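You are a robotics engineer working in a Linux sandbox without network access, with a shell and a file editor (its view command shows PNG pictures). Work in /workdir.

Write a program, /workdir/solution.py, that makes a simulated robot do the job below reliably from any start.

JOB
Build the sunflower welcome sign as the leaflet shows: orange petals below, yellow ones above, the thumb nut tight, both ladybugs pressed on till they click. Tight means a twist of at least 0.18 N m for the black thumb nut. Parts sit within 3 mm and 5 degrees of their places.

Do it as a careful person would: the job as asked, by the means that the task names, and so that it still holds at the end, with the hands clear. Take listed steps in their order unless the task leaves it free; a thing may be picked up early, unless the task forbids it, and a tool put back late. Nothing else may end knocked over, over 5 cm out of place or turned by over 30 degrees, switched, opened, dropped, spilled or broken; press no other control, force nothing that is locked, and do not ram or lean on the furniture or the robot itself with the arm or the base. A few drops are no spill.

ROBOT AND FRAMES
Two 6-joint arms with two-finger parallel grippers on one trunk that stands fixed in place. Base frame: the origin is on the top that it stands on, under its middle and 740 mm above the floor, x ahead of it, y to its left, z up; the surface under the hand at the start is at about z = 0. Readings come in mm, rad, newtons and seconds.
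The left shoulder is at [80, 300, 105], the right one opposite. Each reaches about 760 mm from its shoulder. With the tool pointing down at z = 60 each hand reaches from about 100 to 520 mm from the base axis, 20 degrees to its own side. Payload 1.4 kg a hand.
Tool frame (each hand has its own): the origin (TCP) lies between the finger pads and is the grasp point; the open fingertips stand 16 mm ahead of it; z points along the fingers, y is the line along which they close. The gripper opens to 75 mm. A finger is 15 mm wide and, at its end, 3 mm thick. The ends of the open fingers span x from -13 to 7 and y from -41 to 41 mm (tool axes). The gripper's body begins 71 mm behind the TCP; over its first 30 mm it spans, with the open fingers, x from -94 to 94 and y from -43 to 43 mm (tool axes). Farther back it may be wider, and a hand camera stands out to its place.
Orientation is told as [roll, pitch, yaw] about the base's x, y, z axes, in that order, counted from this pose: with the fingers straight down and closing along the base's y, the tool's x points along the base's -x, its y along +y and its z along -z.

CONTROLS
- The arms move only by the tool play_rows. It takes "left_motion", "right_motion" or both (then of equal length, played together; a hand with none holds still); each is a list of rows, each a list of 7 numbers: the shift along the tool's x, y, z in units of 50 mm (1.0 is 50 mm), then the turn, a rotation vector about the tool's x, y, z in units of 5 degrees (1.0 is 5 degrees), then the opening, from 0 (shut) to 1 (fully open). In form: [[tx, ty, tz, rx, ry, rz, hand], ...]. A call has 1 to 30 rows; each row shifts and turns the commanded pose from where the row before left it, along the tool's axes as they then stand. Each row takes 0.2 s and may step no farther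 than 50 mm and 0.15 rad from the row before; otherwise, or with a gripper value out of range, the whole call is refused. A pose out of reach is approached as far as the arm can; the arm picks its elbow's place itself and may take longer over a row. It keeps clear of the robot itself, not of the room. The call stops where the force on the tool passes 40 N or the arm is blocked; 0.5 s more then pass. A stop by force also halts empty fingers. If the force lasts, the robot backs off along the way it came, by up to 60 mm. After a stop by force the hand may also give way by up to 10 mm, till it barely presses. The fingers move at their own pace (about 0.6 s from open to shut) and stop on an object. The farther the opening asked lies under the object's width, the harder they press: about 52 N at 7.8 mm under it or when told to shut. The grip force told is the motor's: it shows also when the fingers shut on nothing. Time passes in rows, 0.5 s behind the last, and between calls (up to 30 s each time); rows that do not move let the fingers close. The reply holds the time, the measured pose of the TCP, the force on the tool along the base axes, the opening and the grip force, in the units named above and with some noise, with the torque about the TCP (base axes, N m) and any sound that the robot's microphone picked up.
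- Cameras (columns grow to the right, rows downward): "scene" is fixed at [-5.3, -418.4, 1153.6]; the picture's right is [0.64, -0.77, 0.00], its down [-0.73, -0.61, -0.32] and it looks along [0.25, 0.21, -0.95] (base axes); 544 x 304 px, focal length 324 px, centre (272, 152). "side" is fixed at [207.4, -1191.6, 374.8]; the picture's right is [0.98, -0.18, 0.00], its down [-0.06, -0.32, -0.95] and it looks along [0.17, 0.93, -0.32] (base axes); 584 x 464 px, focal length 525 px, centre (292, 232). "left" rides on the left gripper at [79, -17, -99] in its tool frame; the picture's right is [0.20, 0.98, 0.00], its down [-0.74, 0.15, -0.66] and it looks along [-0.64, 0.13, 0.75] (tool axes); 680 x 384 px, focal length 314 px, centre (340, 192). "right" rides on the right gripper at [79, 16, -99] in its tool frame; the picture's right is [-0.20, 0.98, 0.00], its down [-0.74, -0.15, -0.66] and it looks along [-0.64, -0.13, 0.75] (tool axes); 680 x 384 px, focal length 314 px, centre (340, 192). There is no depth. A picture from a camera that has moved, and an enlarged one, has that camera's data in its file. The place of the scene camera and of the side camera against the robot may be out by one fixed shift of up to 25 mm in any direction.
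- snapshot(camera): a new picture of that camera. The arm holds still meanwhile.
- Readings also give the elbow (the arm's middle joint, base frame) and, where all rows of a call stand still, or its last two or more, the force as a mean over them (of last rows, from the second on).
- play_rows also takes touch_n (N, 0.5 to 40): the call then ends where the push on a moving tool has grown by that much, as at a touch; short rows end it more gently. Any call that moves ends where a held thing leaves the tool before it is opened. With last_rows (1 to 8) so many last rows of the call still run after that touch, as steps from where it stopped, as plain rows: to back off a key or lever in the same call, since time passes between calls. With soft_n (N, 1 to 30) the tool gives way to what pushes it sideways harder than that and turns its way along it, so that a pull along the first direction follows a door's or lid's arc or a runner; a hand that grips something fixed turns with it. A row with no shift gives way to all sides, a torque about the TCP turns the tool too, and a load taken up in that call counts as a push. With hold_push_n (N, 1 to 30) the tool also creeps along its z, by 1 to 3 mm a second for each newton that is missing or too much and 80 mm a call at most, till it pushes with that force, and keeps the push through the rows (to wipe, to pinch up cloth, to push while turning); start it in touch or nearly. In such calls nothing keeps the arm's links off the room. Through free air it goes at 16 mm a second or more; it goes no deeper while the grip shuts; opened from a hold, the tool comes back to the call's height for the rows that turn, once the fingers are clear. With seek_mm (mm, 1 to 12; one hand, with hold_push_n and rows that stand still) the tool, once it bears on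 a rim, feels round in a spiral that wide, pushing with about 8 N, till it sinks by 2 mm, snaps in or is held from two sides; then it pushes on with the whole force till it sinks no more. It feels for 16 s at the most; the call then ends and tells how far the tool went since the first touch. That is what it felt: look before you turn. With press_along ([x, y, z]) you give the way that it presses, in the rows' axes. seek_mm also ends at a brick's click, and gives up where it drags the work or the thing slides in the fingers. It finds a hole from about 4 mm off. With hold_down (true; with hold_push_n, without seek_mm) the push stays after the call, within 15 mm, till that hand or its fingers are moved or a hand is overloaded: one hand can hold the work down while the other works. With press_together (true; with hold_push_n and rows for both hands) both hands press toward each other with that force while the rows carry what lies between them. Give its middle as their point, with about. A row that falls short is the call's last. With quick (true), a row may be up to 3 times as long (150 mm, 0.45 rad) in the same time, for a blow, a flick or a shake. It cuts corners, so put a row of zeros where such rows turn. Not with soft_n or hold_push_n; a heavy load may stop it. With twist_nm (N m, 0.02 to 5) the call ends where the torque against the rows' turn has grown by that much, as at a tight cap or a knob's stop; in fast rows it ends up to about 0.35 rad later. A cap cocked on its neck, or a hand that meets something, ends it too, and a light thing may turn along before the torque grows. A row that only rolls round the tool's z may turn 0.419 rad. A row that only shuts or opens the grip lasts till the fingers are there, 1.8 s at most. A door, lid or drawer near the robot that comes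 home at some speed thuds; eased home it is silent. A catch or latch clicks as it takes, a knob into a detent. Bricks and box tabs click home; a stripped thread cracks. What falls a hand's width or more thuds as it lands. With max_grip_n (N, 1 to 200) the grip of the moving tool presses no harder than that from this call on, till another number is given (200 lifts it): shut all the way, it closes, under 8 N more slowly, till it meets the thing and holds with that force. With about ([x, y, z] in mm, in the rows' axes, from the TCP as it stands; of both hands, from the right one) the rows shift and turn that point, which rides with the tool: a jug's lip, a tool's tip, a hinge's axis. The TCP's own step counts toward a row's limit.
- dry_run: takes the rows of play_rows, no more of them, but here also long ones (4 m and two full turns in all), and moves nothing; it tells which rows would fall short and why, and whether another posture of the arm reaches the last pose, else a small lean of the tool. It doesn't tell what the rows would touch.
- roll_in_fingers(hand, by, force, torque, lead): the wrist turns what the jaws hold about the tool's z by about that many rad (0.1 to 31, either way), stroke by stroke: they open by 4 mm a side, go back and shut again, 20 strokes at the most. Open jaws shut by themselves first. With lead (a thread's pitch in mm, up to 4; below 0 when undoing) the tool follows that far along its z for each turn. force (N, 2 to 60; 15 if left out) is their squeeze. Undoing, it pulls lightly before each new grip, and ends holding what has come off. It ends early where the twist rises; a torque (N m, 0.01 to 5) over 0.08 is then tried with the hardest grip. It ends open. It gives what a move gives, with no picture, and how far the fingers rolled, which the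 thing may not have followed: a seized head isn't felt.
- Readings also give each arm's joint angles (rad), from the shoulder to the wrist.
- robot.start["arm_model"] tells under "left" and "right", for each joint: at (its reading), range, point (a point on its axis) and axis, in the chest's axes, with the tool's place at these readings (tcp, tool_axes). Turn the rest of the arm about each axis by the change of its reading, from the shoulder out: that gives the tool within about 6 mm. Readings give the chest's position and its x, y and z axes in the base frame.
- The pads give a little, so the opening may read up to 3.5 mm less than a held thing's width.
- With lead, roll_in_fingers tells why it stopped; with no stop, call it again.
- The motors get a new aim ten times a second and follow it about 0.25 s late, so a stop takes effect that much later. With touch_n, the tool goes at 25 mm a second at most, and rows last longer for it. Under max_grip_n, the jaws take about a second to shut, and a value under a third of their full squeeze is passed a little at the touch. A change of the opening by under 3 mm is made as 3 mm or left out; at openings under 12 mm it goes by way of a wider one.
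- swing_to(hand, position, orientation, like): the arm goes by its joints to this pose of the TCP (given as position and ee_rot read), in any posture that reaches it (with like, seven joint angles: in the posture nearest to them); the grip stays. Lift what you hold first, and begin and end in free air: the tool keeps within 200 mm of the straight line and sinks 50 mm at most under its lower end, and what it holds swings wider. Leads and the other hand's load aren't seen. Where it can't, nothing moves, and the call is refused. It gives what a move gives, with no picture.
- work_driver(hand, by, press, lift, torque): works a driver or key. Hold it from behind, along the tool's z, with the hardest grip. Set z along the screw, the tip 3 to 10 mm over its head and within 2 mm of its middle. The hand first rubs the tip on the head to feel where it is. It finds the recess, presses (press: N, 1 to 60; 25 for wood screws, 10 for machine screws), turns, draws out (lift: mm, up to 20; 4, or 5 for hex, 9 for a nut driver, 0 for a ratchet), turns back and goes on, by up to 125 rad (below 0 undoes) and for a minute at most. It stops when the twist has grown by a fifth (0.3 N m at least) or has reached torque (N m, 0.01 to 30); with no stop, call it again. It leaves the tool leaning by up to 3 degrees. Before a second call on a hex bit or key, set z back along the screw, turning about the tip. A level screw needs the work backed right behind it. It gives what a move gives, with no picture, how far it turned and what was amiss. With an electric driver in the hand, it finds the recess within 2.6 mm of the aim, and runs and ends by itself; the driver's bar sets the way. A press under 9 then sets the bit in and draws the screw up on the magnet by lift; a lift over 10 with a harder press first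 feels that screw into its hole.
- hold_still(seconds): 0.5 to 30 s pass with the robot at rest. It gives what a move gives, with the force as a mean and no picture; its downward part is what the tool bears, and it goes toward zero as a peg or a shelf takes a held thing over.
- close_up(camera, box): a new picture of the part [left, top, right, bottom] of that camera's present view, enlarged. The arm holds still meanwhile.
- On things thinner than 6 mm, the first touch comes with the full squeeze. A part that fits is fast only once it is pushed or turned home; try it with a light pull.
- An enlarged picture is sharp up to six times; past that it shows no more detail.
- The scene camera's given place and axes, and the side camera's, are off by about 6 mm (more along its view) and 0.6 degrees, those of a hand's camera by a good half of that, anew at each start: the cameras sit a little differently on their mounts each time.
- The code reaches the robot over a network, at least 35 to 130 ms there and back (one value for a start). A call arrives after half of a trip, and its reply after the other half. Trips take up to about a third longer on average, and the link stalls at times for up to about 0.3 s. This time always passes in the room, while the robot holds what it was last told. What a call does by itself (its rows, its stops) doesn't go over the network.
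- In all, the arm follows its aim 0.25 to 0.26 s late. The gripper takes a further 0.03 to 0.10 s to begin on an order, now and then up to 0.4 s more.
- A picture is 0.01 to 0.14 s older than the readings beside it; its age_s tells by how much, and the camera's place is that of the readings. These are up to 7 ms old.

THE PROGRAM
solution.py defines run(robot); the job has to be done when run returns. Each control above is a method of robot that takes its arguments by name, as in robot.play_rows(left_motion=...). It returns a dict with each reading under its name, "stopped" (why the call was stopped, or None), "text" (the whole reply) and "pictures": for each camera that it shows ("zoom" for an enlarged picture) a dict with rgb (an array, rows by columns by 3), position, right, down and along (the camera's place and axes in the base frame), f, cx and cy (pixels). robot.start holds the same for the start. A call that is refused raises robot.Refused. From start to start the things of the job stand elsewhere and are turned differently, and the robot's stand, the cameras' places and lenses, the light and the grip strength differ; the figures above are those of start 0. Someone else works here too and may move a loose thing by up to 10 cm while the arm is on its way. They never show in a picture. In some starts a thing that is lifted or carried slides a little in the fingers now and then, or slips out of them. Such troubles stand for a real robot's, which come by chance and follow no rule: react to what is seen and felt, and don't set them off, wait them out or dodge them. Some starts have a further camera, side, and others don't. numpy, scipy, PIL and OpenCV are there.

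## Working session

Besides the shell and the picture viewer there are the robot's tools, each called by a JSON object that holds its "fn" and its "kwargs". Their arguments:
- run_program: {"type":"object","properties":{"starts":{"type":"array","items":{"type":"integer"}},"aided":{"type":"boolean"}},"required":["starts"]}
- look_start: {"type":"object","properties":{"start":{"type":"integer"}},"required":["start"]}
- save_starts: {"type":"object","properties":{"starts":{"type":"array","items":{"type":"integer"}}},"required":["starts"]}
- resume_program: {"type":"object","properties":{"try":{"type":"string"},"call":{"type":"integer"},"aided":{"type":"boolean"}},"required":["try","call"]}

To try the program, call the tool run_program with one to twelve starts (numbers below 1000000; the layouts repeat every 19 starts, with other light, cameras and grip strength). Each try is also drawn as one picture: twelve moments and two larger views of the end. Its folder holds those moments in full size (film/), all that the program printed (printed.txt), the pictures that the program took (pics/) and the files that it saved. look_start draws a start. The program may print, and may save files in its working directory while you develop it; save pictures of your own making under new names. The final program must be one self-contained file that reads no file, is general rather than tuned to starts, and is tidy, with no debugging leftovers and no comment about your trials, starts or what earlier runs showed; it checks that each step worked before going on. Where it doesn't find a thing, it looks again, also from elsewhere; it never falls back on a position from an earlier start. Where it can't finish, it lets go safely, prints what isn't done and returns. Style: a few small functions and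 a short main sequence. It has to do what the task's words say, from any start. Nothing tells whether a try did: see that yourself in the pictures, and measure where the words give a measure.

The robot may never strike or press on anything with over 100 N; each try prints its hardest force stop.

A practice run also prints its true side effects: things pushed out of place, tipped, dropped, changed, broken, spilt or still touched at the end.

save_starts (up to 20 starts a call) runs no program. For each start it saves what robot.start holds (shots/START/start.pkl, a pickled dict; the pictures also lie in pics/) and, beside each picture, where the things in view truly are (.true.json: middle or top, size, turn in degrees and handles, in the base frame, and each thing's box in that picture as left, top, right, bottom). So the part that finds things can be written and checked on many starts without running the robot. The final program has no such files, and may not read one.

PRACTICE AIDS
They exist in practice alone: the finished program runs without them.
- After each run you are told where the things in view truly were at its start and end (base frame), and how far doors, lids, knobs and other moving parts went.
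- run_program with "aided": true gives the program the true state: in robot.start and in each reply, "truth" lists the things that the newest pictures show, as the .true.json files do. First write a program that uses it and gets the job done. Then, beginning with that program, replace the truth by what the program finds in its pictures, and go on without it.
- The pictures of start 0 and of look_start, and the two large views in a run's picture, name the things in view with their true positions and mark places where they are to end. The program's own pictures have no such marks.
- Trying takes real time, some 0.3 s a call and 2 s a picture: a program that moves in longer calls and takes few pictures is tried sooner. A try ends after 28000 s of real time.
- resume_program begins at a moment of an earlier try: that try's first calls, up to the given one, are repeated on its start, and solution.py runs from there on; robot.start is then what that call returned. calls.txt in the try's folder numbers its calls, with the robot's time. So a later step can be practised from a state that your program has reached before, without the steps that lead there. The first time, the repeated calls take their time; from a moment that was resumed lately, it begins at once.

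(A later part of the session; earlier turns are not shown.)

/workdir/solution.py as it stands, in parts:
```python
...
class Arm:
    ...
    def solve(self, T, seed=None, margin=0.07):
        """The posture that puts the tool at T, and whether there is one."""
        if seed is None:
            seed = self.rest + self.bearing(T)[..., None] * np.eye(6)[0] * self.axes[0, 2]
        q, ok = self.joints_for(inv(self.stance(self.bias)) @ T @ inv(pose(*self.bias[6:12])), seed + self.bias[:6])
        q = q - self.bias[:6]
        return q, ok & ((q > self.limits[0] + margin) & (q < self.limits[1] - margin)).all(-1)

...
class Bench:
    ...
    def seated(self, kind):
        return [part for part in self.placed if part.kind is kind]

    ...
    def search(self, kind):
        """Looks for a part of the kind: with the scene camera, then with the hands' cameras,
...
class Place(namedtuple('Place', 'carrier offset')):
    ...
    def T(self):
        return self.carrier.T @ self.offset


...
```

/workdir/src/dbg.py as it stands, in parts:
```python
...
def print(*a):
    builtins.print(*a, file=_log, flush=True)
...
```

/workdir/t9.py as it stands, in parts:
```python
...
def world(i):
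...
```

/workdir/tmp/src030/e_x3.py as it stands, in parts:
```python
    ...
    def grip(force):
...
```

View /workdir/tmp/m.png

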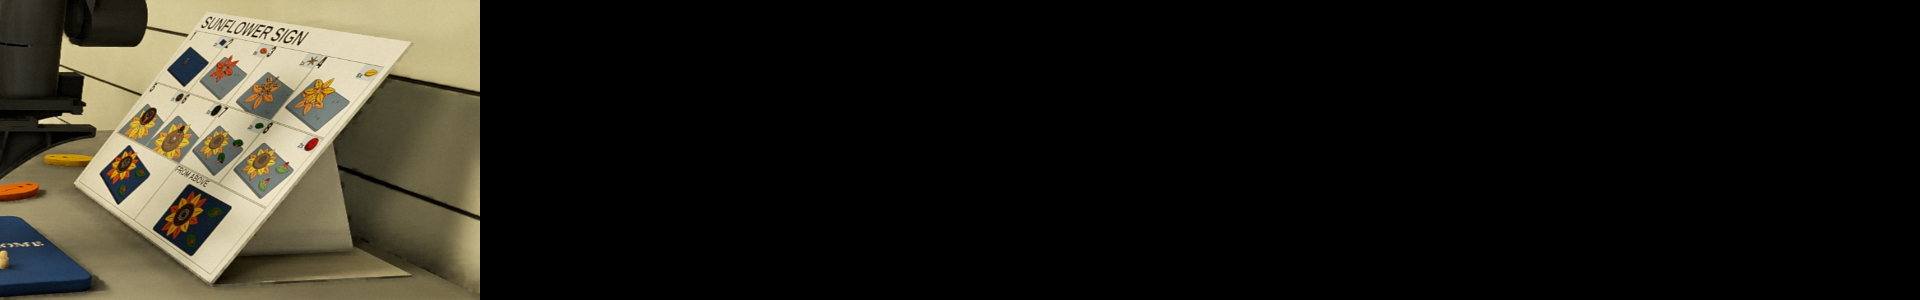

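View /workdir/tmp/bug.png

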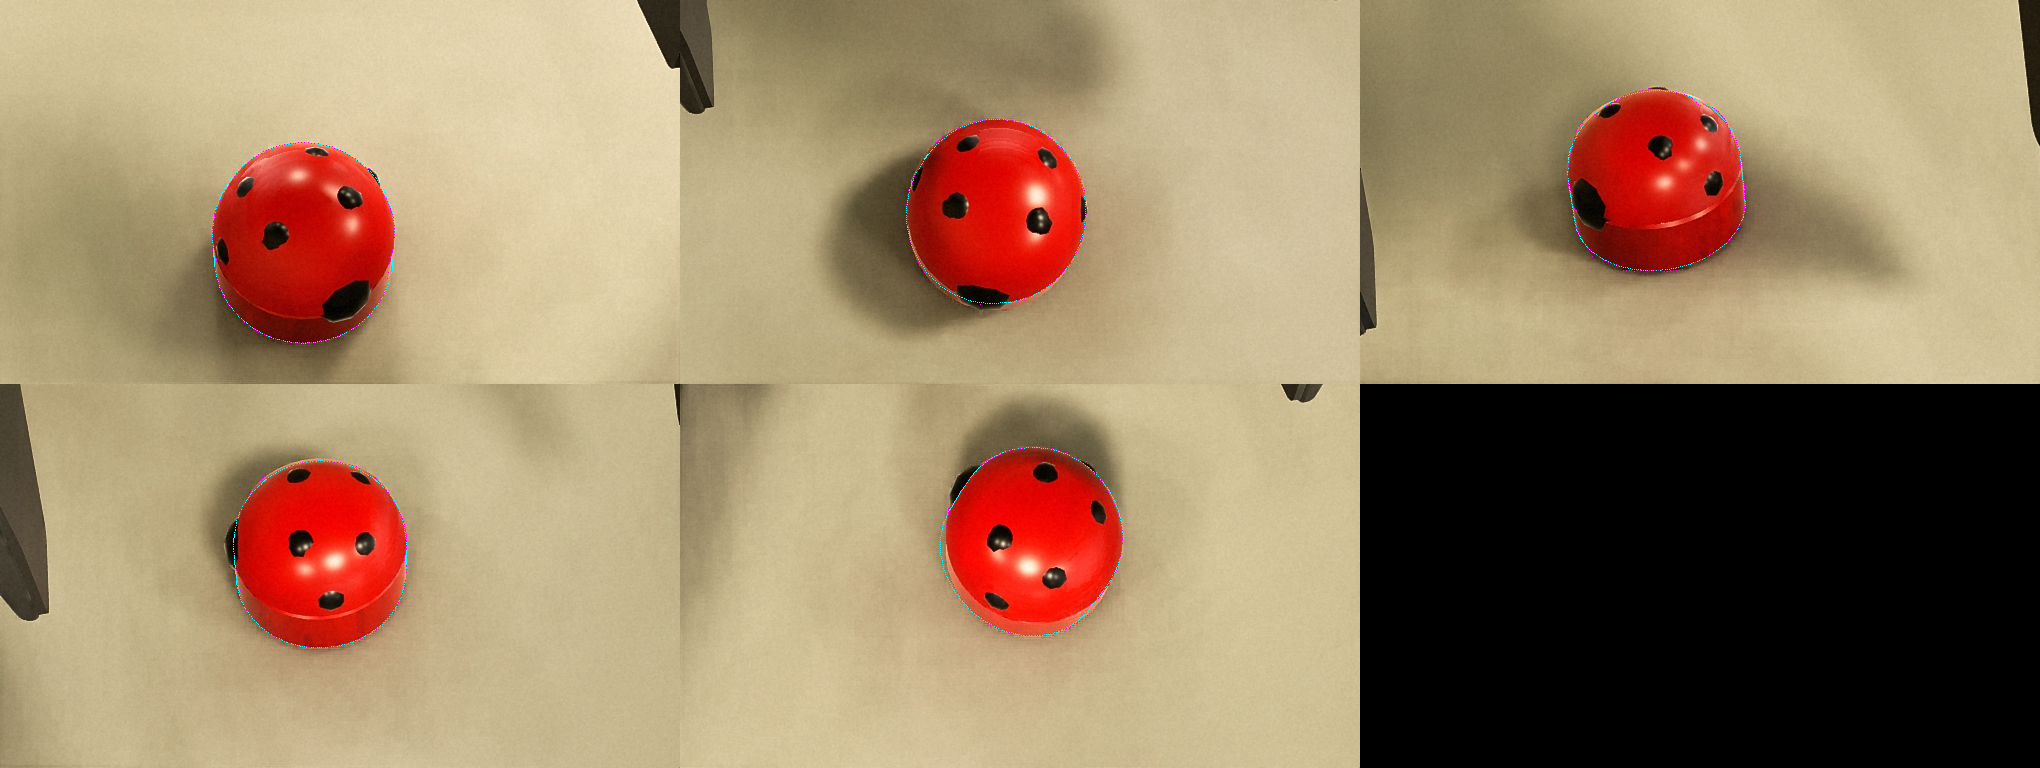

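```bash
cd /workdir; python - <<'EOF'
import cv2
im=cv2.imread('runs/003_start0/pics/001_zoom.png'); print(im.shape)
h,w=im.shape[:2]
cv2.imwrite('tmp/m.png',cv2.resize(im[int(h*.4):int(h*.9),int(w*.28):int(w*.72)],None,fx=5,fy=5,interpolation=cv2.INTER_CUBIC))
EOF
ls runs/00[2-9]*/pics/*zoom.png | wc -l; ls runs/004_start0/pics | head -30
```

```text
(464, 584, 3)
77
000_left.json
000_left.png
000_right.json
000_right.png
000_scene.json
000_scene.png
000_side.json
000_side.png
009_right.json
009_right.png
010_zoom.json
010_zoom.png
011_zoom.json
011_zoom.png
013_right.json
013_right.png
015_right.json
015_right.png
018_right.json
018_right.png
019_scene.json
019_scene.png
020_zoom.json
020_zoom.png
021_zoom.json
021_zoom.png
022_zoom.json
022_zoom.png
023_zoom.json
023_zoom.png
```

View /workdir/tmp/m.png

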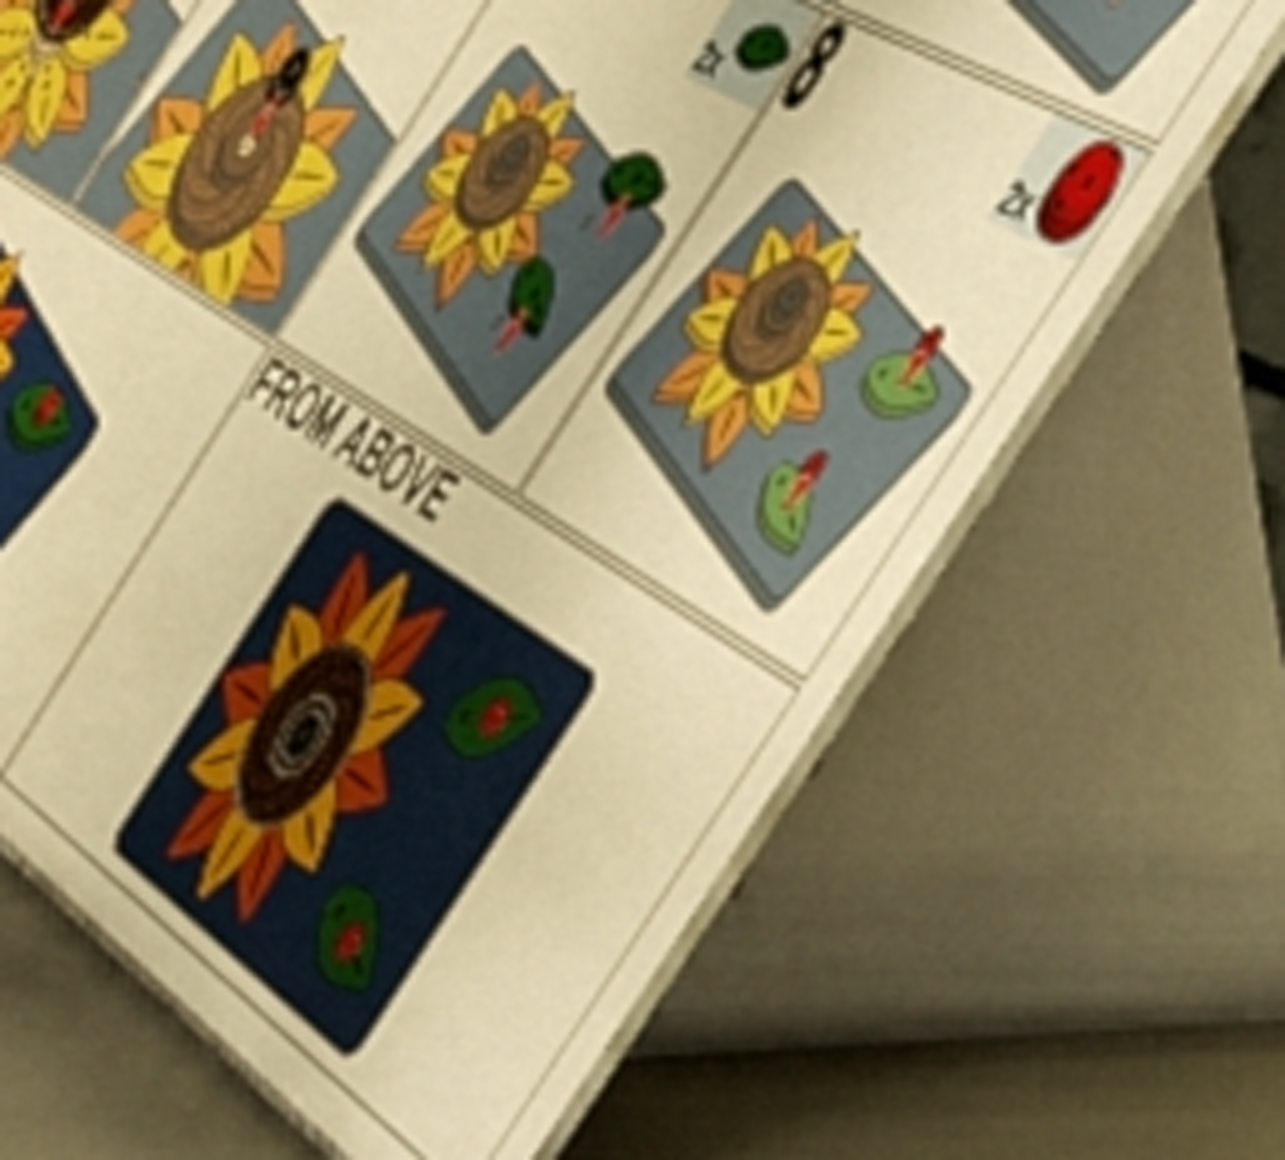

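```bash
cd /workdir; cat > t43.py <<'EOF'
import sys,time; from ds import *
g=world('solution.py'); g['draw']=lambda *a:None
import re
def case(s,pat,n=1):
    run=f'runs/030_start{s}'; c=None
    for l in open(run+'/log.txt'):
        if l.startswith('== checkpoint'): c=int(l.split()[-1])
        if re.search(pat,l): break
    b=ck(g,f'{run}/ck{c}.pkl'); b.shunned=[]
    step=next(st for st in g['STEPS'] if len(b.seated(st[0]))<len(st[2]))
    for k in range(n):
        t0=time.time(); t=g['choose_take'](b,step[0],g['open_places'](b,*step))
        print(s,c,t.arm.side,round(t.cost,1),g['xyt'](t.part.T),g['xyt'](t.grip@np.linalg.inv(g['TIP'])),t.opening,round(time.time()-t0,1),'s')
        t.arm.refused.append(t.arm.solve(g['pose'](z=4)@t.part.T@t.grip)[0]); b.setbacks+=1
case(7,'cost 4.7',8); case(13,'leaf right cost 8.0'); case(2,'cost 5.8'); case(5,'cost 7.4'); case(10,'cost 4.9 .*open 74'); case(1,'star plate right cost 5.5')
EOF
OMP_NUM_THREADS=1 python t43.py; cp solution.py tmp/sol031.py
```

```text
7 216 right 5.2 [ 129. -211.   -0.    0.  -81.] [  -5.   -0.    5.   19. -179.] 56 13.0 s
7 216 left 6.3 [ 129. -211.   -0.    0.  -81.] [-17.  -0.   6.  45.  -5.] 56 13.5 s
7 216 left 1.8 [ 129. -211.   -0.    0.  -81.] [ 22. -17.  22.  27.  63.] 0 13.8 s
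7 216 right 6.6 [ 129. -211.   -0.    0.  -81.] [  -5.    0.    5.    3. -176.] 56 12.2 s
7 216 right 7.8 [ 129. -211.   -0.    0.  -81.] [ -9.  -0.   7.  24. 178.] 56 11.9 s
7 216 left 2.9 [ 129. -211.   -0.    0.  -81.] [ 19. -10.  23.  31.  89.] 0 13.8 s
7 216 right 8.5 [ 129. -211.   -0.    0.  -81.] [ -10.   -0.    7.   14. -178.] 56 13.5 s
7 216 left 2.7 [ 129. -211.   -0.    0.  -81.] [ 18. -18.  22.  23.  53.] 0 12.0 s
13 748 right 1.9 [ 457. -753.    0.    0.   39.] [ -1. -28.  22.  32. 170.] 0 3.4 s
2 198 left 2.2 [ 602.   16.    0.    0. -102.] [  9.  26.  22.  37. 167.] 0 5.7 s
5 783 right 2.6 [ 526. -729.    0.    0.  -91.] [ 20.  20.  22.  42. -52.] 0 3.0 s
10 805 right 1.5 [ 469. -699.    0.    0. -127.] [  5.  27.  21.  28. 168.] 0 4.0 s
1 239 right 6.1 [ 607. -655.    0.    0.   41.] [  2.  -3.  14.  46. -76.] 46 8.2 s
```

{"fn": "run_program", "kwargs": {"starts": [49,50,52,53,54,55,56,39,42,45,46,51]}}

```text
start 49: the program ran to its end; ended at 2655 s after 1323 calls; force stops 0; side effects: none; picture: runs/031_start49/film.png
truly, at the start (base frame, mm): blue sign board middle [297.0, -165.0, 39.0], turned -90.0 degrees; orange petal middle [174.0, 60.0, 6.0], turned -2.0 degrees; orange petal middle [260.0, 139.0, 6.0], turned 0.0 degrees; orange petal middle [330.0, 60.0, 6.0], turned -9.0 degrees; orange petal middle [417.0, 156.0, 6.0], turned 29.0 degrees; orange petal middle [470.0, -273.0, 6.0], turned 100.0 degrees; orange petal middle [649.0, 201.0, 6.0], turned 71.0 degrees; star plate middle [420.0, -446.0, 8.0], turned -83.0 degrees; yellow petal middle [175.0, 230.0, 6.0], turned -25.0 degrees; yellow petal middle [391.0, 369.0, 6.0], turned 120.0 degrees; yellow petal middle [485.0, 263.0, 6.0], turned -175.0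 degrees; yellow petal middle [311.0, 264.0, 6.0], turned 21.0 degrees; yellow petal middle [531.0, 376.0, 6.0], turned 18.0 degrees; yellow petal middle [584.0, 108.0, 6.0], turned -179.0 degrees; brown seed disc middle [595.0, -503.0, 11.0], turned -90.0 degrees; green wooden leaf middle [279.0, -586.0, 6.0], turned 71.0 degrees
truly, at the end (base frame, mm): blue sign board middle [391.0, -267.0, 46.0], turned -169.0 degrees; orange petal middle [469.0, -191.0, 25.0], turned 70.0 degrees; orange petal middle [377.0, -269.0, 29.0], turned -170.0 degrees; orange petal middle [423.0, -323.0, 29.0], turned -110.0 degrees; orange petal middle [515.0, -243.0, 25.0], turned 11.0 degrees; orange petal middle [401.0, -204.0, 27.0], turned 130.0 degrees; orange petal middle [491.0, -310.0, 27.0], turned -49.0 degrees; star plate middle [446.0, -257.0, 41.0], turned 69.0 degrees; yellow petal middle [456.0, -321.0, 45.0], turned -80.0 degrees; yellow petal middle [497.0, -216.0, 42.0], turned 38.0 degrees; yellow petal middle [507.0, -280.0, 43.0], turned -21.0 degrees; yellow petal middle [436.0, -192.0, 43.0], turned 99.0 degrees; yellow petal middle [385.0, -233.0, 45.0], turned 159.0 degrees; yellow petal middle [395.0, -298.0, 46.0], turned -140.0 degrees; brown seed disc middle [447.0, -257.0, 61.0], turned -111.0 degrees; green wooden leaf middle [296.0, -356.0, 34.0], turned -152.0 degrees
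left: 2 ['ladybug 1'] robot s 2655.1 cpu 316 MB 532

start 50: the program ran to its end; ended at 2313 s after 887 calls; force stops 0; side effects: none; picture: runs/031_start50/film.png
truly, at the start (base frame, mm): blue sign board middle [280.0, -270.0, 39.0], turned -90.0 degrees; orange petal middle [121.0, -10.0, 6.0], turned -153.0 degrees; orange petal middle [320.0, 288.0, 6.0], turned -18.0 degrees; orange petal middle [223.0, -13.0, 6.0], turned 81.0 degrees; orange petal middle [456.0, -126.0, 6.0], turned 102.0 degrees; orange petal middle [459.0, -22.0, 6.0], turned 175.0 degrees; orange petal middle [480.0, 296.0, 6.0], turned 157.0 degrees; star plate middle [351.0, -540.0, 8.0], turned -92.0 degrees; yellow petal middle [241.0, 112.0, 6.0], turned -21.0 degrees; yellow petal middle [189.0, 268.0, 6.0], turned -115.0 degrees; yellow petal middle [351.0, -20.0, 6.0], turned 127.0 degrees; yellow petal middle [348.0, 195.0, 6.0], turned -6.0 degrees; yellow petal middle [393.0, 114.0, 6.0], turned 14.0 degrees; yellow petal middle [543.0, 71.0, 6.0], turned 158.0 degrees; brown seed disc middle [69.0, -473.0, 11.0], turned 10.0 degrees; green wooden leaf middle [204.0, -733.0, 6.0], turned 66.0 degrees
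truly, at the end (base frame, mm): blue sign board middle [279.0, -269.0, 39.0], turned -90.0 degrees; orange petal middle [340.0, -178.0, 22.0], turned 31.0 degrees; orange petal middle [340.0, -249.0, 22.0], turned -30.0 degrees; orange petal middle [279.0, -283.0, 22.0], turned -90.0 degrees; orange petal middle [219.0, -178.0, 22.0], turned 150.0 degrees; orange petal middle [218.0, -248.0, 22.0], turned -150.0 degrees; orange petal middle [279.0, -144.0, 22.0], turned 90.0 degrees; star plate middle [279.0, -214.0, 35.0], turned -91.0 degrees; yellow petal middle [310.0, -270.0, 38.0], turned -60.0 degrees; yellow petal middle [214.0, -212.0, 38.0], turned 178.0 degrees; yellow petal middle [248.0, -156.0, 38.0], turned 118.0 degrees; yellow petal middle [313.0, -158.0, 38.0], turned 59.0 degrees; yellow petal middle [344.0, -215.0, 38.0], turned -2.0 degrees; yellow petal middle [246.0, -269.0, 38.0], turned -120.0 degrees; brown seed disc middle [279.0, -213.0, 55.0], turned 7.0 degrees; green wooden leaf middle [211.0, -379.0, 22.0], turned -107.0 degrees
left: 0 [] robot s 2313.1 cpu 213 MB 264

start 52: the program ran to its end; ended at 1838 s after 747 calls; force stops 0; side effects: sign orange0 on the floor; picture: runs/031_start52/film.png
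truly, at the start (base frame, mm): blue sign board middle [238.0, -328.0, 39.0], turned -89.0 degrees; orange petal middle [59.0, -156.0, 6.0], turned 56.0 degrees; orange petal middle [168.0, -79.0, 6.0], turned -95.0 degrees; orange petal middle [150.0, 28.0, 6.0], turned 176.0 degrees; orange petal middle [258.0, -44.0, 6.0], turned 5.0 degrees; orange petal middle [435.0, -282.0, 6.0], turned -178.0 degrees; orange petal middle [401.0, -53.0, 6.0], turned -52.0 degrees; star plate middle [315.0, -600.0, 8.0], turned -84.0 degrees; yellow petal middle [19.0, 161.0, 6.0], turned 123.0 degrees; yellow petal middle [188.0, 142.0, 6.0], turned 92.0 degrees; yellow petal middle [263.0, 46.0, 6.0], turned -3.0 degrees; yellow petal middle [320.0, 150.0, 6.0], turned 130.0 degrees; yellow petal middle [481.0, 71.0, 6.0], turned -4.0 degrees; yellow petal middle [471.0, 206.0, 6.0], turned -9.0 degrees; brown seed disc middle [135.0, -604.0, 11.0], turned 121.0 degrees; green wooden leaf middle [133.0, -762.0, 6.0], turned 66.0 degrees
truly, at the end (base frame, mm): blue sign board middle [238.0, -328.0, 39.0], turned -89.0 degrees; orange petal middle [267.0, 139.0, -718.0], turned -81.0 degrees; orange petal middle [237.0, -203.0, 22.0], turned 91.0 degrees; orange petal middle [176.0, -238.0, 22.0], turned 151.0 degrees; orange petal middle [299.0, -306.0, 22.0], turned -29.0 degrees; orange petal middle [239.0, -342.0, 22.0], turned -90.0 degrees; orange petal middle [299.0, -237.0, 22.0], turned 31.0 degrees; star plate middle [315.0, -600.0, 8.0], turned -84.0 degrees; yellow petal middle [19.0, 161.0, 6.0], turned 123.0 degrees; yellow petal middle [188.0, 142.0, 6.0], turned 92.0 degrees; yellow petal middle [263.0, 46.0, 6.0], turned -3.0 degrees; yellow petal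 middle [320.0, 150.0, 6.0], turned 130.0 degrees; yellow petal middle [481.0, 71.0, 6.0], turned -4.0 degrees; yellow petal middle [471.0, 206.0, 6.0], turned -9.0 degrees; brown seed disc middle [135.0, -604.0, 11.0], turned 121.0 degrees; green wooden leaf middle [133.0, -762.0, 6.0], turned 66.0 degrees
left: 16 ['orange petal 6'] robot s 1838.1 cpu 407 MB 491

start 53: the program ran to its end; ended at 2683 s after 1407 calls; force stops 0; side effects: sign bug0 is still touched; sign board is still touched; picture: runs/031_start53/film.png
truly, at the start (base frame, mm): blue sign board middle [272.0, -265.0, 39.0], turned -90.0 degrees; orange petal middle [210.0, -35.0, 6.0], turned 0.0 degrees; orange petal middle [260.0, 38.0, 6.0], turned 172.0 degrees; orange petal middle [329.0, -43.0, 6.0], turned 5.0 degrees; orange petal middle [454.0, -158.0, 6.0], turned -99.0 degrees; orange petal middle [465.0, -313.0, 6.0], turned -14.0 degrees; orange petal middle [463.0, 40.0, 6.0], turned -154.0 degrees; star plate middle [381.0, -544.0, 8.0], turned -89.0 degrees; yellow petal middle [14.0, 91.0, 6.0], turned -177.0 degrees; yellow petal middle [77.0, -104.0, 6.0], turned -166.0 degrees; yellow petal middle [245.0, 141.0, 6.0], turned 90.0 degrees; yellow petal middle [224.0, 245.0, 6.0], turned -178.0 degrees; yellow petal middle [452.0, 317.0, 6.0], turned 85.0 degrees; yellow petal middle [423.0, 185.0, 6.0], turned -40.0 degrees; brown seed disc middle [87.0, -539.0, 11.0], turned -179.0 degrees; green wooden leaf middle [650.0, -516.0, 6.0], turned 33.0 degrees
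truly, at the end (base frame, mm): blue sign board middle [264.0, -455.0, 87.0], turned -164.0 degrees; orange petal middle [251.0, -464.0, 71.0], turned -166.0 degrees; orange petal middle [336.0, -382.0, 45.0], turned 75.0 degrees; orange petal middle [386.0, -426.0, 65.0], turned 17.0 degrees; orange petal middle [370.0, -490.0, 88.0], turned -41.0 degrees; orange petal middle [302.0, -510.0, 92.0], turned -105.0 degrees; orange petal middle [269.0, -401.0, 48.0], turned 137.0 degrees; star plate middle [318.0, -441.0, 81.0], turned -106.0 degrees; yellow petal middle [302.0, -381.0, 60.0], turned 106.0 degrees; yellow petal middle [365.0, -396.0, 70.0], turned 43.0 degrees; yellow petal middle [273.0, -483.0, 98.0], turned -135.0 degrees; yellow petal middle [256.0, -425.0, 74.0], turned 166.0 degrees; yellow petal middle [335.0, -498.0, 107.0], turned -74.0 degrees; yellow petal middle [381.0, -454.0, 93.0], turned -13.0 degrees; brown seed disc middle [317.0, -435.0, 100.0], turned -134.0 degrees; green wooden leaf middle [140.0, -428.0, 51.0], turned 179.0 degrees
left: 2 ['ladybug 1'] robot s 2682.1 cpu 364 MB 463

start 54: the program ran to its end; ended at 2609 s after 1002 calls; force stops 0; side effects: none; picture: runs/031_start54/film.png
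truly, at the start (base frame, mm): blue sign board middle [319.0, -328.0, 39.0], turned -90.0 degrees; orange petal middle [292.0, -65.0, 6.0], turned -132.0 degrees; orange petal middle [388.0, 80.0, 6.0], turned -10.0 degrees; orange petal middle [507.0, -355.0, 6.0], turned 77.0 degrees; orange petal middle [402.0, -78.0, 6.0], turned -99.0 degrees; orange petal middle [522.0, -230.0, 6.0], turned -81.0 degrees; orange petal middle [590.0, -9.0, 6.0], turned 102.0 degrees; star plate middle [420.0, -592.0, 8.0], turned -90.0 degrees; yellow petal middle [156.0, 17.0, 6.0], turned 36.0 degrees; yellow petal middle [145.0, 151.0, 6.0], turned -155.0 degrees; yellow petal middle [261.0, 205.0, 6.0], turned 16.0 degrees; yellow petal middle [376.0, 199.0, 6.0], turned -139.0 degrees; yellow petal middle [500.0, 65.0, 6.0], turned 4.0 degrees; yellow petal middle [595.0, 140.0, 6.0], turned -175.0 degrees; brown seed disc middle [257.0, -602.0, 11.0], turned -73.0 degrees; green wooden leaf middle [135.0, -697.0, 6.0], turned -90.0 degrees
truly, at the end (base frame, mm): blue sign board middle [319.0, -328.0, 39.0], turned -90.0 degrees; orange petal middle [258.0, -307.0, 22.0], turned -150.0 degrees; orange petal middle [380.0, -307.0, 22.0], turned -30.0 degrees; orange petal middle [319.0, -342.0, 22.0], turned -90.0 degrees; orange petal middle [257.0, -237.0, 22.0], turned 150.0 degrees; orange petal middle [317.0, -202.0, 22.0], turned 91.0 degrees; orange petal middle [379.0, -237.0, 22.0], turned 31.0 degrees; star plate middle [318.0, -272.0, 35.0], turned -30.0 degrees; yellow petal middle [286.0, -215.0, 38.0], turned 120.0 degrees; yellow petal middle [286.0, -328.0, 38.0], turned -120.0 degrees; yellow petal middle [351.0, -328.0, 39.0], turned -60.0 degrees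; yellow petal middle [352.0, -216.0, 38.0], turned 60.0 degrees; yellow petal middle [384.0, -273.0, 38.0], turned -1.0 degrees; yellow petal middle [253.0, -271.0, 38.0], turned 179.0 degrees; brown seed disc middle [318.0, -272.0, 55.0], turned -16.0 degrees; green wooden leaf middle [250.0, -439.0, 22.0], turned -108.0 degrees
left: 0 [] robot s 2609.0 cpu 291 MB 521

start 55: the program ran to its end; ended at 3890 s after 1455 calls; force stops 2, the hardest at 40 N; side effects: sign bug1 is still touched; picture: runs/031_start55/film.png
truly, at the start (base frame, mm): blue sign board middle [305.0, -96.0, 39.0], turned 5.0 degrees; orange petal middle [198.0, 90.0, 6.0], turned 22.0 degrees; orange petal middle [344.0, 438.0, 6.0], turned 92.0 degrees; orange petal middle [181.0, 185.0, 6.0], turned 178.0 degrees; orange petal middle [349.0, 110.0, 6.0], turned 104.0 degrees; orange petal middle [470.0, 132.0, 6.0], turned -28.0 degrees; orange petal middle [542.0, 364.0, 6.0], turned 80.0 degrees; star plate middle [412.0, -322.0, 8.0], turned 0.0 degrees; yellow petal middle [262.0, 278.0, 6.0], turned -10.0 degrees; yellow petal middle [201.0, 426.0, 6.0], turned 146.0 degrees; yellow petal middle [661.0, 212.0, 6.0], turned 125.0 degrees; yellow petal middle [400.0, 334.0, 6.0], turned 157.0 degrees; yellow petal middle [384.0, 243.0, 6.0], turned -16.0 degrees; yellow petal middle [451.0, 448.0, 6.0], turned 106.0 degrees; brown seed disc middle [208.0, -347.0, 11.0], turned 174.0 degrees; green wooden leaf middle [124.0, -520.0, 6.0], turned 87.0 degrees
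truly, at the end (base frame, mm): blue sign board middle [305.0, -97.0, 39.0], turned 5.0 degrees; orange petal middle [290.0, -158.0, 21.0], turned -54.0 degrees; orange petal middle [180.0, -108.0, 21.0], turned -175.0 degrees; orange petal middle [279.0, -39.0, 22.0], turned 65.0 degrees; orange petal middle [209.0, -45.0, 22.0], turned 126.0 degrees; orange petal middle [319.0, -96.0, 21.0], turned 5.0 degrees; orange petal middle [221.0, -166.0, 21.0], turned -114.0 degrees; yellow petal middle [306.0, -70.0, 38.0], turned 29.0 degrees; yellow petal middle [194.0, -134.0, 38.0], turned -150.0 degrees; yellow petal middle [306.0, -135.0, 38.0], turned -30.0 degrees; yellow petal middle [249.0, -37.0, 38.0], turned 92.0 degrees; yellow petal middle [249.0, -166.0, 38.0], turned -91.0 degrees; yellow petal middle [193.0, -69.0, 38.0], turned 151.0 degrees; brown seed disc middle [249.0, -102.0, 55.0], turned -3.0 degrees; green wooden leaf middle [421.0, -156.0, 22.0], turned -13.0 degrees; green wooden leaf middle [409.0, -18.0, 22.0], turned 23.0 degrees
left: 1 ['ladybug 2'] robot s 3889.8 cpu 477 MB 523

start 56: the program ran to its end; ended at 2530 s after 955 calls; force stops 0; side effects: none; picture: runs/031_start56/film.png
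truly, at the start (base frame, mm): blue sign board middle [344.0, -303.0, 39.0], turned -179.0 degrees; orange petal middle [149.0, -68.0, 6.0], turned -114.0 degrees; orange petal middle [260.0, -111.0, 6.0], turned 38.0 degrees; orange petal middle [422.0, -89.0, 6.0], turned 9.0 degrees; orange petal middle [408.0, -4.0, 6.0], turned 6.0 degrees; orange petal middle [520.0, -74.0, 6.0], turned 81.0 degrees; orange petal middle [517.0, 231.0, 6.0], turned 148.0 degrees; star plate middle [400.0, -556.0, 8.0], turned -71.0 degrees; yellow petal middle [237.0, 80.0, 6.0], turned 26.0 degrees; yellow petal middle [110.0, 157.0, 6.0], turned 90.0 degrees; yellow petal middle [394.0, 108.0, 6.0], turned 14.0 degrees; yellow petal middle [656.0, 3.0, 6.0], turned 89.0 degrees; yellow petal middle [569.0, 42.0, 6.0], turned -21.0 degrees; yellow petal middle [357.0, 246.0, 6.0], turned -139.0 degrees; brown seed disc middle [204.0, -527.0, 11.0], turned -14.0 degrees; green wooden leaf middle [207.0, -735.0, 6.0], turned -24.0 degrees
truly, at the end (base frame, mm): blue sign board middle [343.0, -304.0, 39.0], turned -179.0 degrees; orange petal middle [329.0, -304.0, 22.0], turned -180.0 degrees; orange petal middle [364.0, -365.0, 22.0], turned -119.0 degrees; orange petal middle [433.0, -243.0, 22.0], turned 61.0 degrees; orange petal middle [435.0, -364.0, 22.0], turned -60.0 degrees; orange petal middle [469.0, -302.0, 22.0], turned 2.0 degrees; orange petal middle [363.0, -243.0, 22.0], turned 121.0 degrees; star plate middle [399.0, -303.0, 35.0], turned -59.0 degrees; yellow petal middle [399.0, -239.0, 38.0], turned 90.0 degrees; yellow petal middle [455.0, -270.0, 38.0], turned 29.0 degrees; yellow petal middle [399.0, -368.0, 38.0], turned -88.0 degrees; yellow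 petal middle [455.0, -335.0, 38.0], turned -29.0 degrees; yellow petal middle [342.0, -271.0, 38.0], turned 150.0 degrees; yellow petal middle [343.0, -336.0, 38.0], turned -149.0 degrees; brown seed disc middle [398.0, -303.0, 55.0], turned 44.0 degrees; green wooden leaf middle [234.0, -375.0, 22.0], turned -161.0 degrees
left: 0 [] robot s 2530.0 cpu 276 MB 472

start 39: the program ran to its end; ended at 2622 s after 1329 calls; force stops 0; side effects: sign bug1 is still touched; picture: runs/031_start39/film.png
truly, at the start (base frame, mm): blue sign board middle [269.0, -313.0, 39.0], turned -92.0 degrees; orange petal middle [170.0, -75.0, 6.0], turned 7.0 degrees; orange petal middle [292.0, 90.0, 6.0], turned 107.0 degrees; orange petal middle [314.0, -87.0, 6.0], turned 6.0 degrees; orange petal middle [331.0, -14.0, 6.0], turned 10.0 degrees; orange petal middle [438.0, -275.0, 6.0], turned 96.0 degrees; orange petal middle [479.0, -121.0, 6.0], turned 62.0 degrees; star plate middle [608.0, -662.0, 8.0], turned 10.0 degrees; yellow petal middle [137.0, 82.0, 6.0], turned 130.0 degrees; yellow petal middle [531.0, -16.0, 6.0], turned 179.0 degrees; yellow petal middle [183.0, 194.0, 6.0], turned -101.0 degrees; yellow petal middle [393.0, 80.0, 6.0], turned -78.0 degrees; yellow petal middle [291.0, 209.0, 6.0], turned 174.0 degrees; yellow petal middle [540.0, 76.0, 6.0], turned 25.0 degrees; brown seed disc middle [222.0, -588.0, 11.0], turned 2.0 degrees; green wooden leaf middle [4.0, -702.0, 6.0], turned 161.0 degrees
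truly, at the end (base frame, mm): blue sign board middle [267.0, -450.0, 84.0], turned -162.0 degrees; orange petal middle [251.0, -455.0, 70.0], turned -163.0 degrees; orange petal middle [330.0, -368.0, 43.0], turned 77.0 degrees; orange petal middle [380.0, -415.0, 35.0], turned 17.0 degrees; orange petal middle [366.0, -482.0, 43.0], turned -42.0 degrees; orange petal middle [301.0, -503.0, 62.0], turned -102.0 degrees; orange petal middle [265.0, -387.0, 61.0], turned 136.0 degrees; star plate middle [318.0, -434.0, 66.0], turned -101.0 degrees; yellow petal middle [361.0, -386.0, 54.0], turned 49.0 degrees; yellow petal middle [299.0, -372.0, 69.0], turned 108.0 degrees; yellow petal middle [340.0, -496.0, 68.0], turned -72.0 degrees; yellow petal middle [278.0, -482.0, 83.0], turned -130.0 degrees; yellow petal middle [381.0, -448.0, 54.0], turned -13.0 degrees; yellow petal middle [258.0, -420.0, 83.0], turned 167.0 degrees; brown seed disc middle [323.0, -432.0, 85.0], turned -42.0 degrees; green wooden leaf middle [183.0, -549.0, 95.0], turned -144.0 degrees
left: 2 ['ladybug 1'] robot s 2620.8 cpu 363 MB 514

start 42: the program ran to its end; ended at 2631 s after 1022 calls; force stops 1, the hardest at 42 N; side effects: none; picture: runs/031_start42/film.png
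truly, at the start (base frame, mm): blue sign board middle [313.0, -313.0, 39.0], turned -90.0 degrees; orange petal middle [134.0, -31.0, 6.0], turned 56.0 degrees; orange petal middle [255.0, -69.0, 6.0], turned -44.0 degrees; orange petal middle [405.0, -87.0, 6.0], turned -5.0 degrees; orange petal middle [370.0, -4.0, 6.0], turned 2.0 degrees; orange petal middle [488.0, -211.0, 6.0], turned -97.0 degrees; orange petal middle [450.0, 98.0, 6.0], turned 152.0 degrees; star plate middle [458.0, -625.0, 8.0], turned -88.0 degrees; yellow petal middle [87.0, 158.0, 6.0], turned -30.0 degrees; yellow petal middle [308.0, 81.0, 6.0], turned -3.0 degrees; yellow petal middle [464.0, 231.0, 6.0], turned 154.0 degrees; yellow petal middle [355.0, 267.0, 6.0], turned 31.0 degrees; yellow petal middle [571.0, 45.0, 6.0], turned 179.0 degrees; yellow petal middle [596.0, 162.0, 6.0], turned -54.0 degrees; brown seed disc middle [272.0, -597.0, 11.0], turned -88.0 degrees; green wooden leaf middle [383.0, -798.0, 6.0], turned -5.0 degrees
truly, at the end (base frame, mm): blue sign board middle [313.0, -313.0, 39.0], turned -90.0 degrees; orange petal middle [313.0, -327.0, 22.0], turned -90.0 degrees; orange petal middle [251.0, -222.0, 22.0], turned 150.0 degrees; orange petal middle [312.0, -187.0, 22.0], turned 91.0 degrees; orange petal middle [373.0, -221.0, 22.0], turned 30.0 degrees; orange petal middle [374.0, -292.0, 22.0], turned -30.0 degrees; orange petal middle [252.0, -292.0, 22.0], turned -150.0 degrees; star plate middle [312.0, -257.0, 35.0], turned -30.0 degrees; yellow petal middle [345.0, -201.0, 38.0], turned 60.0 degrees; yellow petal middle [280.0, -200.0, 38.0], turned 120.0 degrees; yellow petal middle [345.0, -313.0, 38.0], turned -59.0 degrees; yellow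 petal middle [281.0, -314.0, 38.0], turned -119.0 degrees; yellow petal middle [247.0, -258.0, 38.0], turned -180.0 degrees; yellow petal middle [377.0, -257.0, 38.0], turned 1.0 degrees; brown seed disc middle [313.0, -257.0, 55.0], turned -28.0 degrees; green wooden leaf middle [383.0, -422.0, 22.0], turned -72.0 degrees
left: 0 [] robot s 2631.2 cpu 283 MB 453

start 45: the program ran to its end; ended at 2593 s after 989 calls; force stops 0; side effects: none; picture: runs/031_start45/film.png
truly, at the start (base frame, mm): blue sign board middle [328.0, -218.0, 39.0], turned -92.0 degrees; orange petal middle [135.0, -213.0, 6.0], turned -81.0 degrees; orange petal middle [344.0, 36.0, 6.0], turned 1.0 degrees; orange petal middle [387.0, 124.0, 6.0], turned 31.0 degrees; orange petal middle [264.0, 302.0, 6.0], turned -127.0 degrees; orange petal middle [517.0, -192.0, 6.0], turned 65.0 degrees; orange petal middle [221.0, 77.0, 6.0], turned -96.0 degrees; star plate middle [357.0, -548.0, 8.0], turned -91.0 degrees; yellow petal middle [514.0, 344.0, 6.0], turned 65.0 degrees; yellow petal middle [273.0, 189.0, 6.0], turned -109.0 degrees; yellow petal middle [425.0, 376.0, 6.0], turned 91.0 degrees; yellow petal middle [508.0, 182.0, 6.0], turned -121.0 degrees; yellow petal middle [661.0, 66.0, 6.0], turned -28.0 degrees; yellow petal middle [356.0, 238.0, 6.0], turned -99.0 degrees; brown seed disc middle [182.0, -502.0, 11.0], turned -38.0 degrees; green wooden leaf middle [43.0, -554.0, 6.0], turned 98.0 degrees
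truly, at the end (base frame, mm): blue sign board middle [327.0, -218.0, 39.0], turned -92.0 degrees; orange petal middle [269.0, -126.0, 21.0], turned 149.0 degrees; orange petal middle [330.0, -92.0, 22.0], turned 90.0 degrees; orange petal middle [391.0, -128.0, 22.0], turned 28.0 degrees; orange petal middle [327.0, -232.0, 21.0], turned -91.0 degrees; orange petal middle [389.0, -199.0, 21.0], turned -32.0 degrees; orange petal middle [267.0, -195.0, 21.0], turned -152.0 degrees; star plate middle [329.0, -162.0, 35.0], turned -29.0 degrees; yellow petal middle [298.0, -219.0, 38.0], turned -119.0 degrees; yellow petal middle [265.0, -164.0, 38.0], turned -178.0 degrees; yellow petal middle [360.0, -105.0, 38.0], turned 62.0 degrees; yellow petal middle [363.0, -217.0, 38.0], turned -59.0 degrees; yellow petal middle [394.0, -160.0, 38.0], turned 2.0 degrees; yellow petal middle [296.0, -106.0, 38.0], turned 119.0 degrees; brown seed disc middle [329.0, -162.0, 55.0], turned 50.0 degrees; green wooden leaf middle [394.0, -330.0, 22.0], turned -73.0 degrees
left: 0 [] robot s 2593.2 cpu 308 MB 502

start 46: the program ran to its end; ended at 2836 s after 1044 calls; force stops 0; side effects: none; picture: runs/031_start46/film.png
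truly, at the start (base frame, mm): blue sign board middle [298.0, -326.0, 39.0], turned -89.0 degrees; orange petal middle [100.0, -91.0, 6.0], turned -69.0 degrees; orange petal middle [190.0, 232.0, 6.0], turned -50.0 degrees; orange petal middle [394.0, -85.0, 6.0], turned -28.0 degrees; orange petal middle [492.0, 178.0, 6.0], turned -43.0 degrees; orange petal middle [260.0, -72.0, 6.0], turned -38.0 degrees; orange petal middle [378.0, 266.0, 6.0], turned -75.0 degrees; star plate middle [359.0, -623.0, 8.0], turned -61.0 degrees; yellow petal middle [139.0, 19.0, 6.0], turned 20.0 degrees; yellow petal middle [185.0, 113.0, 6.0], turned -22.0 degrees; yellow petal middle [308.0, 38.0, 6.0], turned -30.0 degrees; yellow petal middle [505.0, -52.0, 6.0], turned -89.0 degrees; yellow petal middle [444.0, 57.0, 6.0], turned -7.0 degrees; yellow petal middle [715.0, 13.0, 6.0], turned 58.0 degrees; brown seed disc middle [80.0, -546.0, 11.0], turned -138.0 degrees; green wooden leaf middle [208.0, -811.0, 6.0], turned 96.0 degrees
truly, at the end (base frame, mm): blue sign board middle [298.0, -326.0, 39.0], turned -89.0 degrees; orange petal middle [235.0, -237.0, 22.0], turned 152.0 degrees; orange petal middle [236.0, -307.0, 22.0], turned -149.0 degrees; orange petal middle [295.0, -201.0, 22.0], turned 92.0 degrees; orange petal middle [356.0, -234.0, 22.0], turned 32.0 degrees; orange petal middle [298.0, -341.0, 22.0], turned -88.0 degrees; orange petal middle [358.0, -303.0, 22.0], turned -27.0 degrees; star plate middle [296.0, -270.0, 35.0], turned -28.0 degrees; yellow petal middle [361.0, -269.0, 38.0], turned 2.0 degrees; yellow petal middle [263.0, -214.0, 38.0], turned 119.0 degrees; yellow petal middle [266.0, -328.0, 38.0], turned -118.0 degrees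; yellow petal middle [330.0, -326.0, 38.0], turned -58.0 degrees; yellow petal middle [326.0, -213.0, 38.0], turned 62.0 degrees; yellow petal middle [231.0, -272.0, 38.0], turned -179.0 degrees; brown seed disc middle [296.0, -271.0, 55.0], turned -47.0 degrees; green wooden leaf middle [232.0, -438.0, 22.0], turned -106.0 degrees
left: 0 [] robot s 2835.5 cpu 270 MB 249

start 51: the program ran to its end; ended at 2381 s after 895 calls; force stops 0; side effects: none; picture: runs/031_start51/film.png
truly, at the start (base frame, mm): blue sign board middle [293.0, -237.0, 39.0], turned -92.0 degrees; orange petal middle [121.0, 107.0, 6.0], turned -75.0 degrees; orange petal middle [241.0, 20.0, 6.0], turned -103.0 degrees; orange petal middle [505.0, -180.0, 6.0], turned 94.0 degrees; orange petal middle [228.0, 130.0, 6.0], turned 9.0 degrees; orange petal middle [499.0, 279.0, 6.0], turned -54.0 degrees; orange petal middle [632.0, 133.0, 6.0], turned -67.0 degrees; star plate middle [292.0, -515.0, 8.0], turned -85.0 degrees; yellow petal middle [327.0, 237.0, 6.0], turned 25.0 degrees; yellow petal middle [219.0, 291.0, 6.0], turned 2.0 degrees; yellow petal middle [23.0, -119.0, 6.0], turned 89.0 degrees; yellow petal middle [487.0, -48.0, 6.0], turned 59.0 degrees; yellow petal middle [351.0, 112.0, 6.0], turned -177.0 degrees; yellow petal middle [465.0, 85.0, 6.0], turned 17.0 degrees; brown seed disc middle [117.0, -534.0, 11.0], turned -93.0 degrees; green wooden leaf middle [455.0, -751.0, 6.0], turned 38.0 degrees
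truly, at the end (base frame, mm): blue sign board middle [293.0, -237.0, 39.0], turned -92.0 degrees; orange petal middle [237.0, -144.0, 21.0], turned 148.0 degrees; orange petal middle [234.0, -213.0, 21.0], turned -153.0 degrees; orange petal middle [293.0, -250.0, 22.0], turned -92.0 degrees; orange petal middle [298.0, -111.0, 21.0], turned 88.0 degrees; orange petal middle [355.0, -219.0, 22.0], turned -32.0 degrees; orange petal middle [359.0, -149.0, 22.0], turned 27.0 degrees; star plate middle [296.0, -181.0, 35.0], turned -30.0 degrees; yellow petal middle [262.0, -237.0, 38.0], turned -120.0 degrees; yellow petal middle [329.0, -125.0, 38.0], turned 59.0 degrees; yellow petal middle [361.0, -181.0, 38.0], turned 0.0 degrees; yellow petal middle [328.0, -237.0, 38.0], turned -57.0 degrees; yellow petal middle [231.0, -180.0, 38.0], turned 180.0 degrees; yellow petal middle [264.0, -124.0, 38.0], turned 119.0 degrees; brown seed disc middle [297.0, -180.0, 55.0], turned -4.0 degrees; green wooden leaf middle [219.0, -343.0, 22.0], turned -109.0 degrees
left: 0 [] robot s 2380.6 cpu 246 MB 251
```

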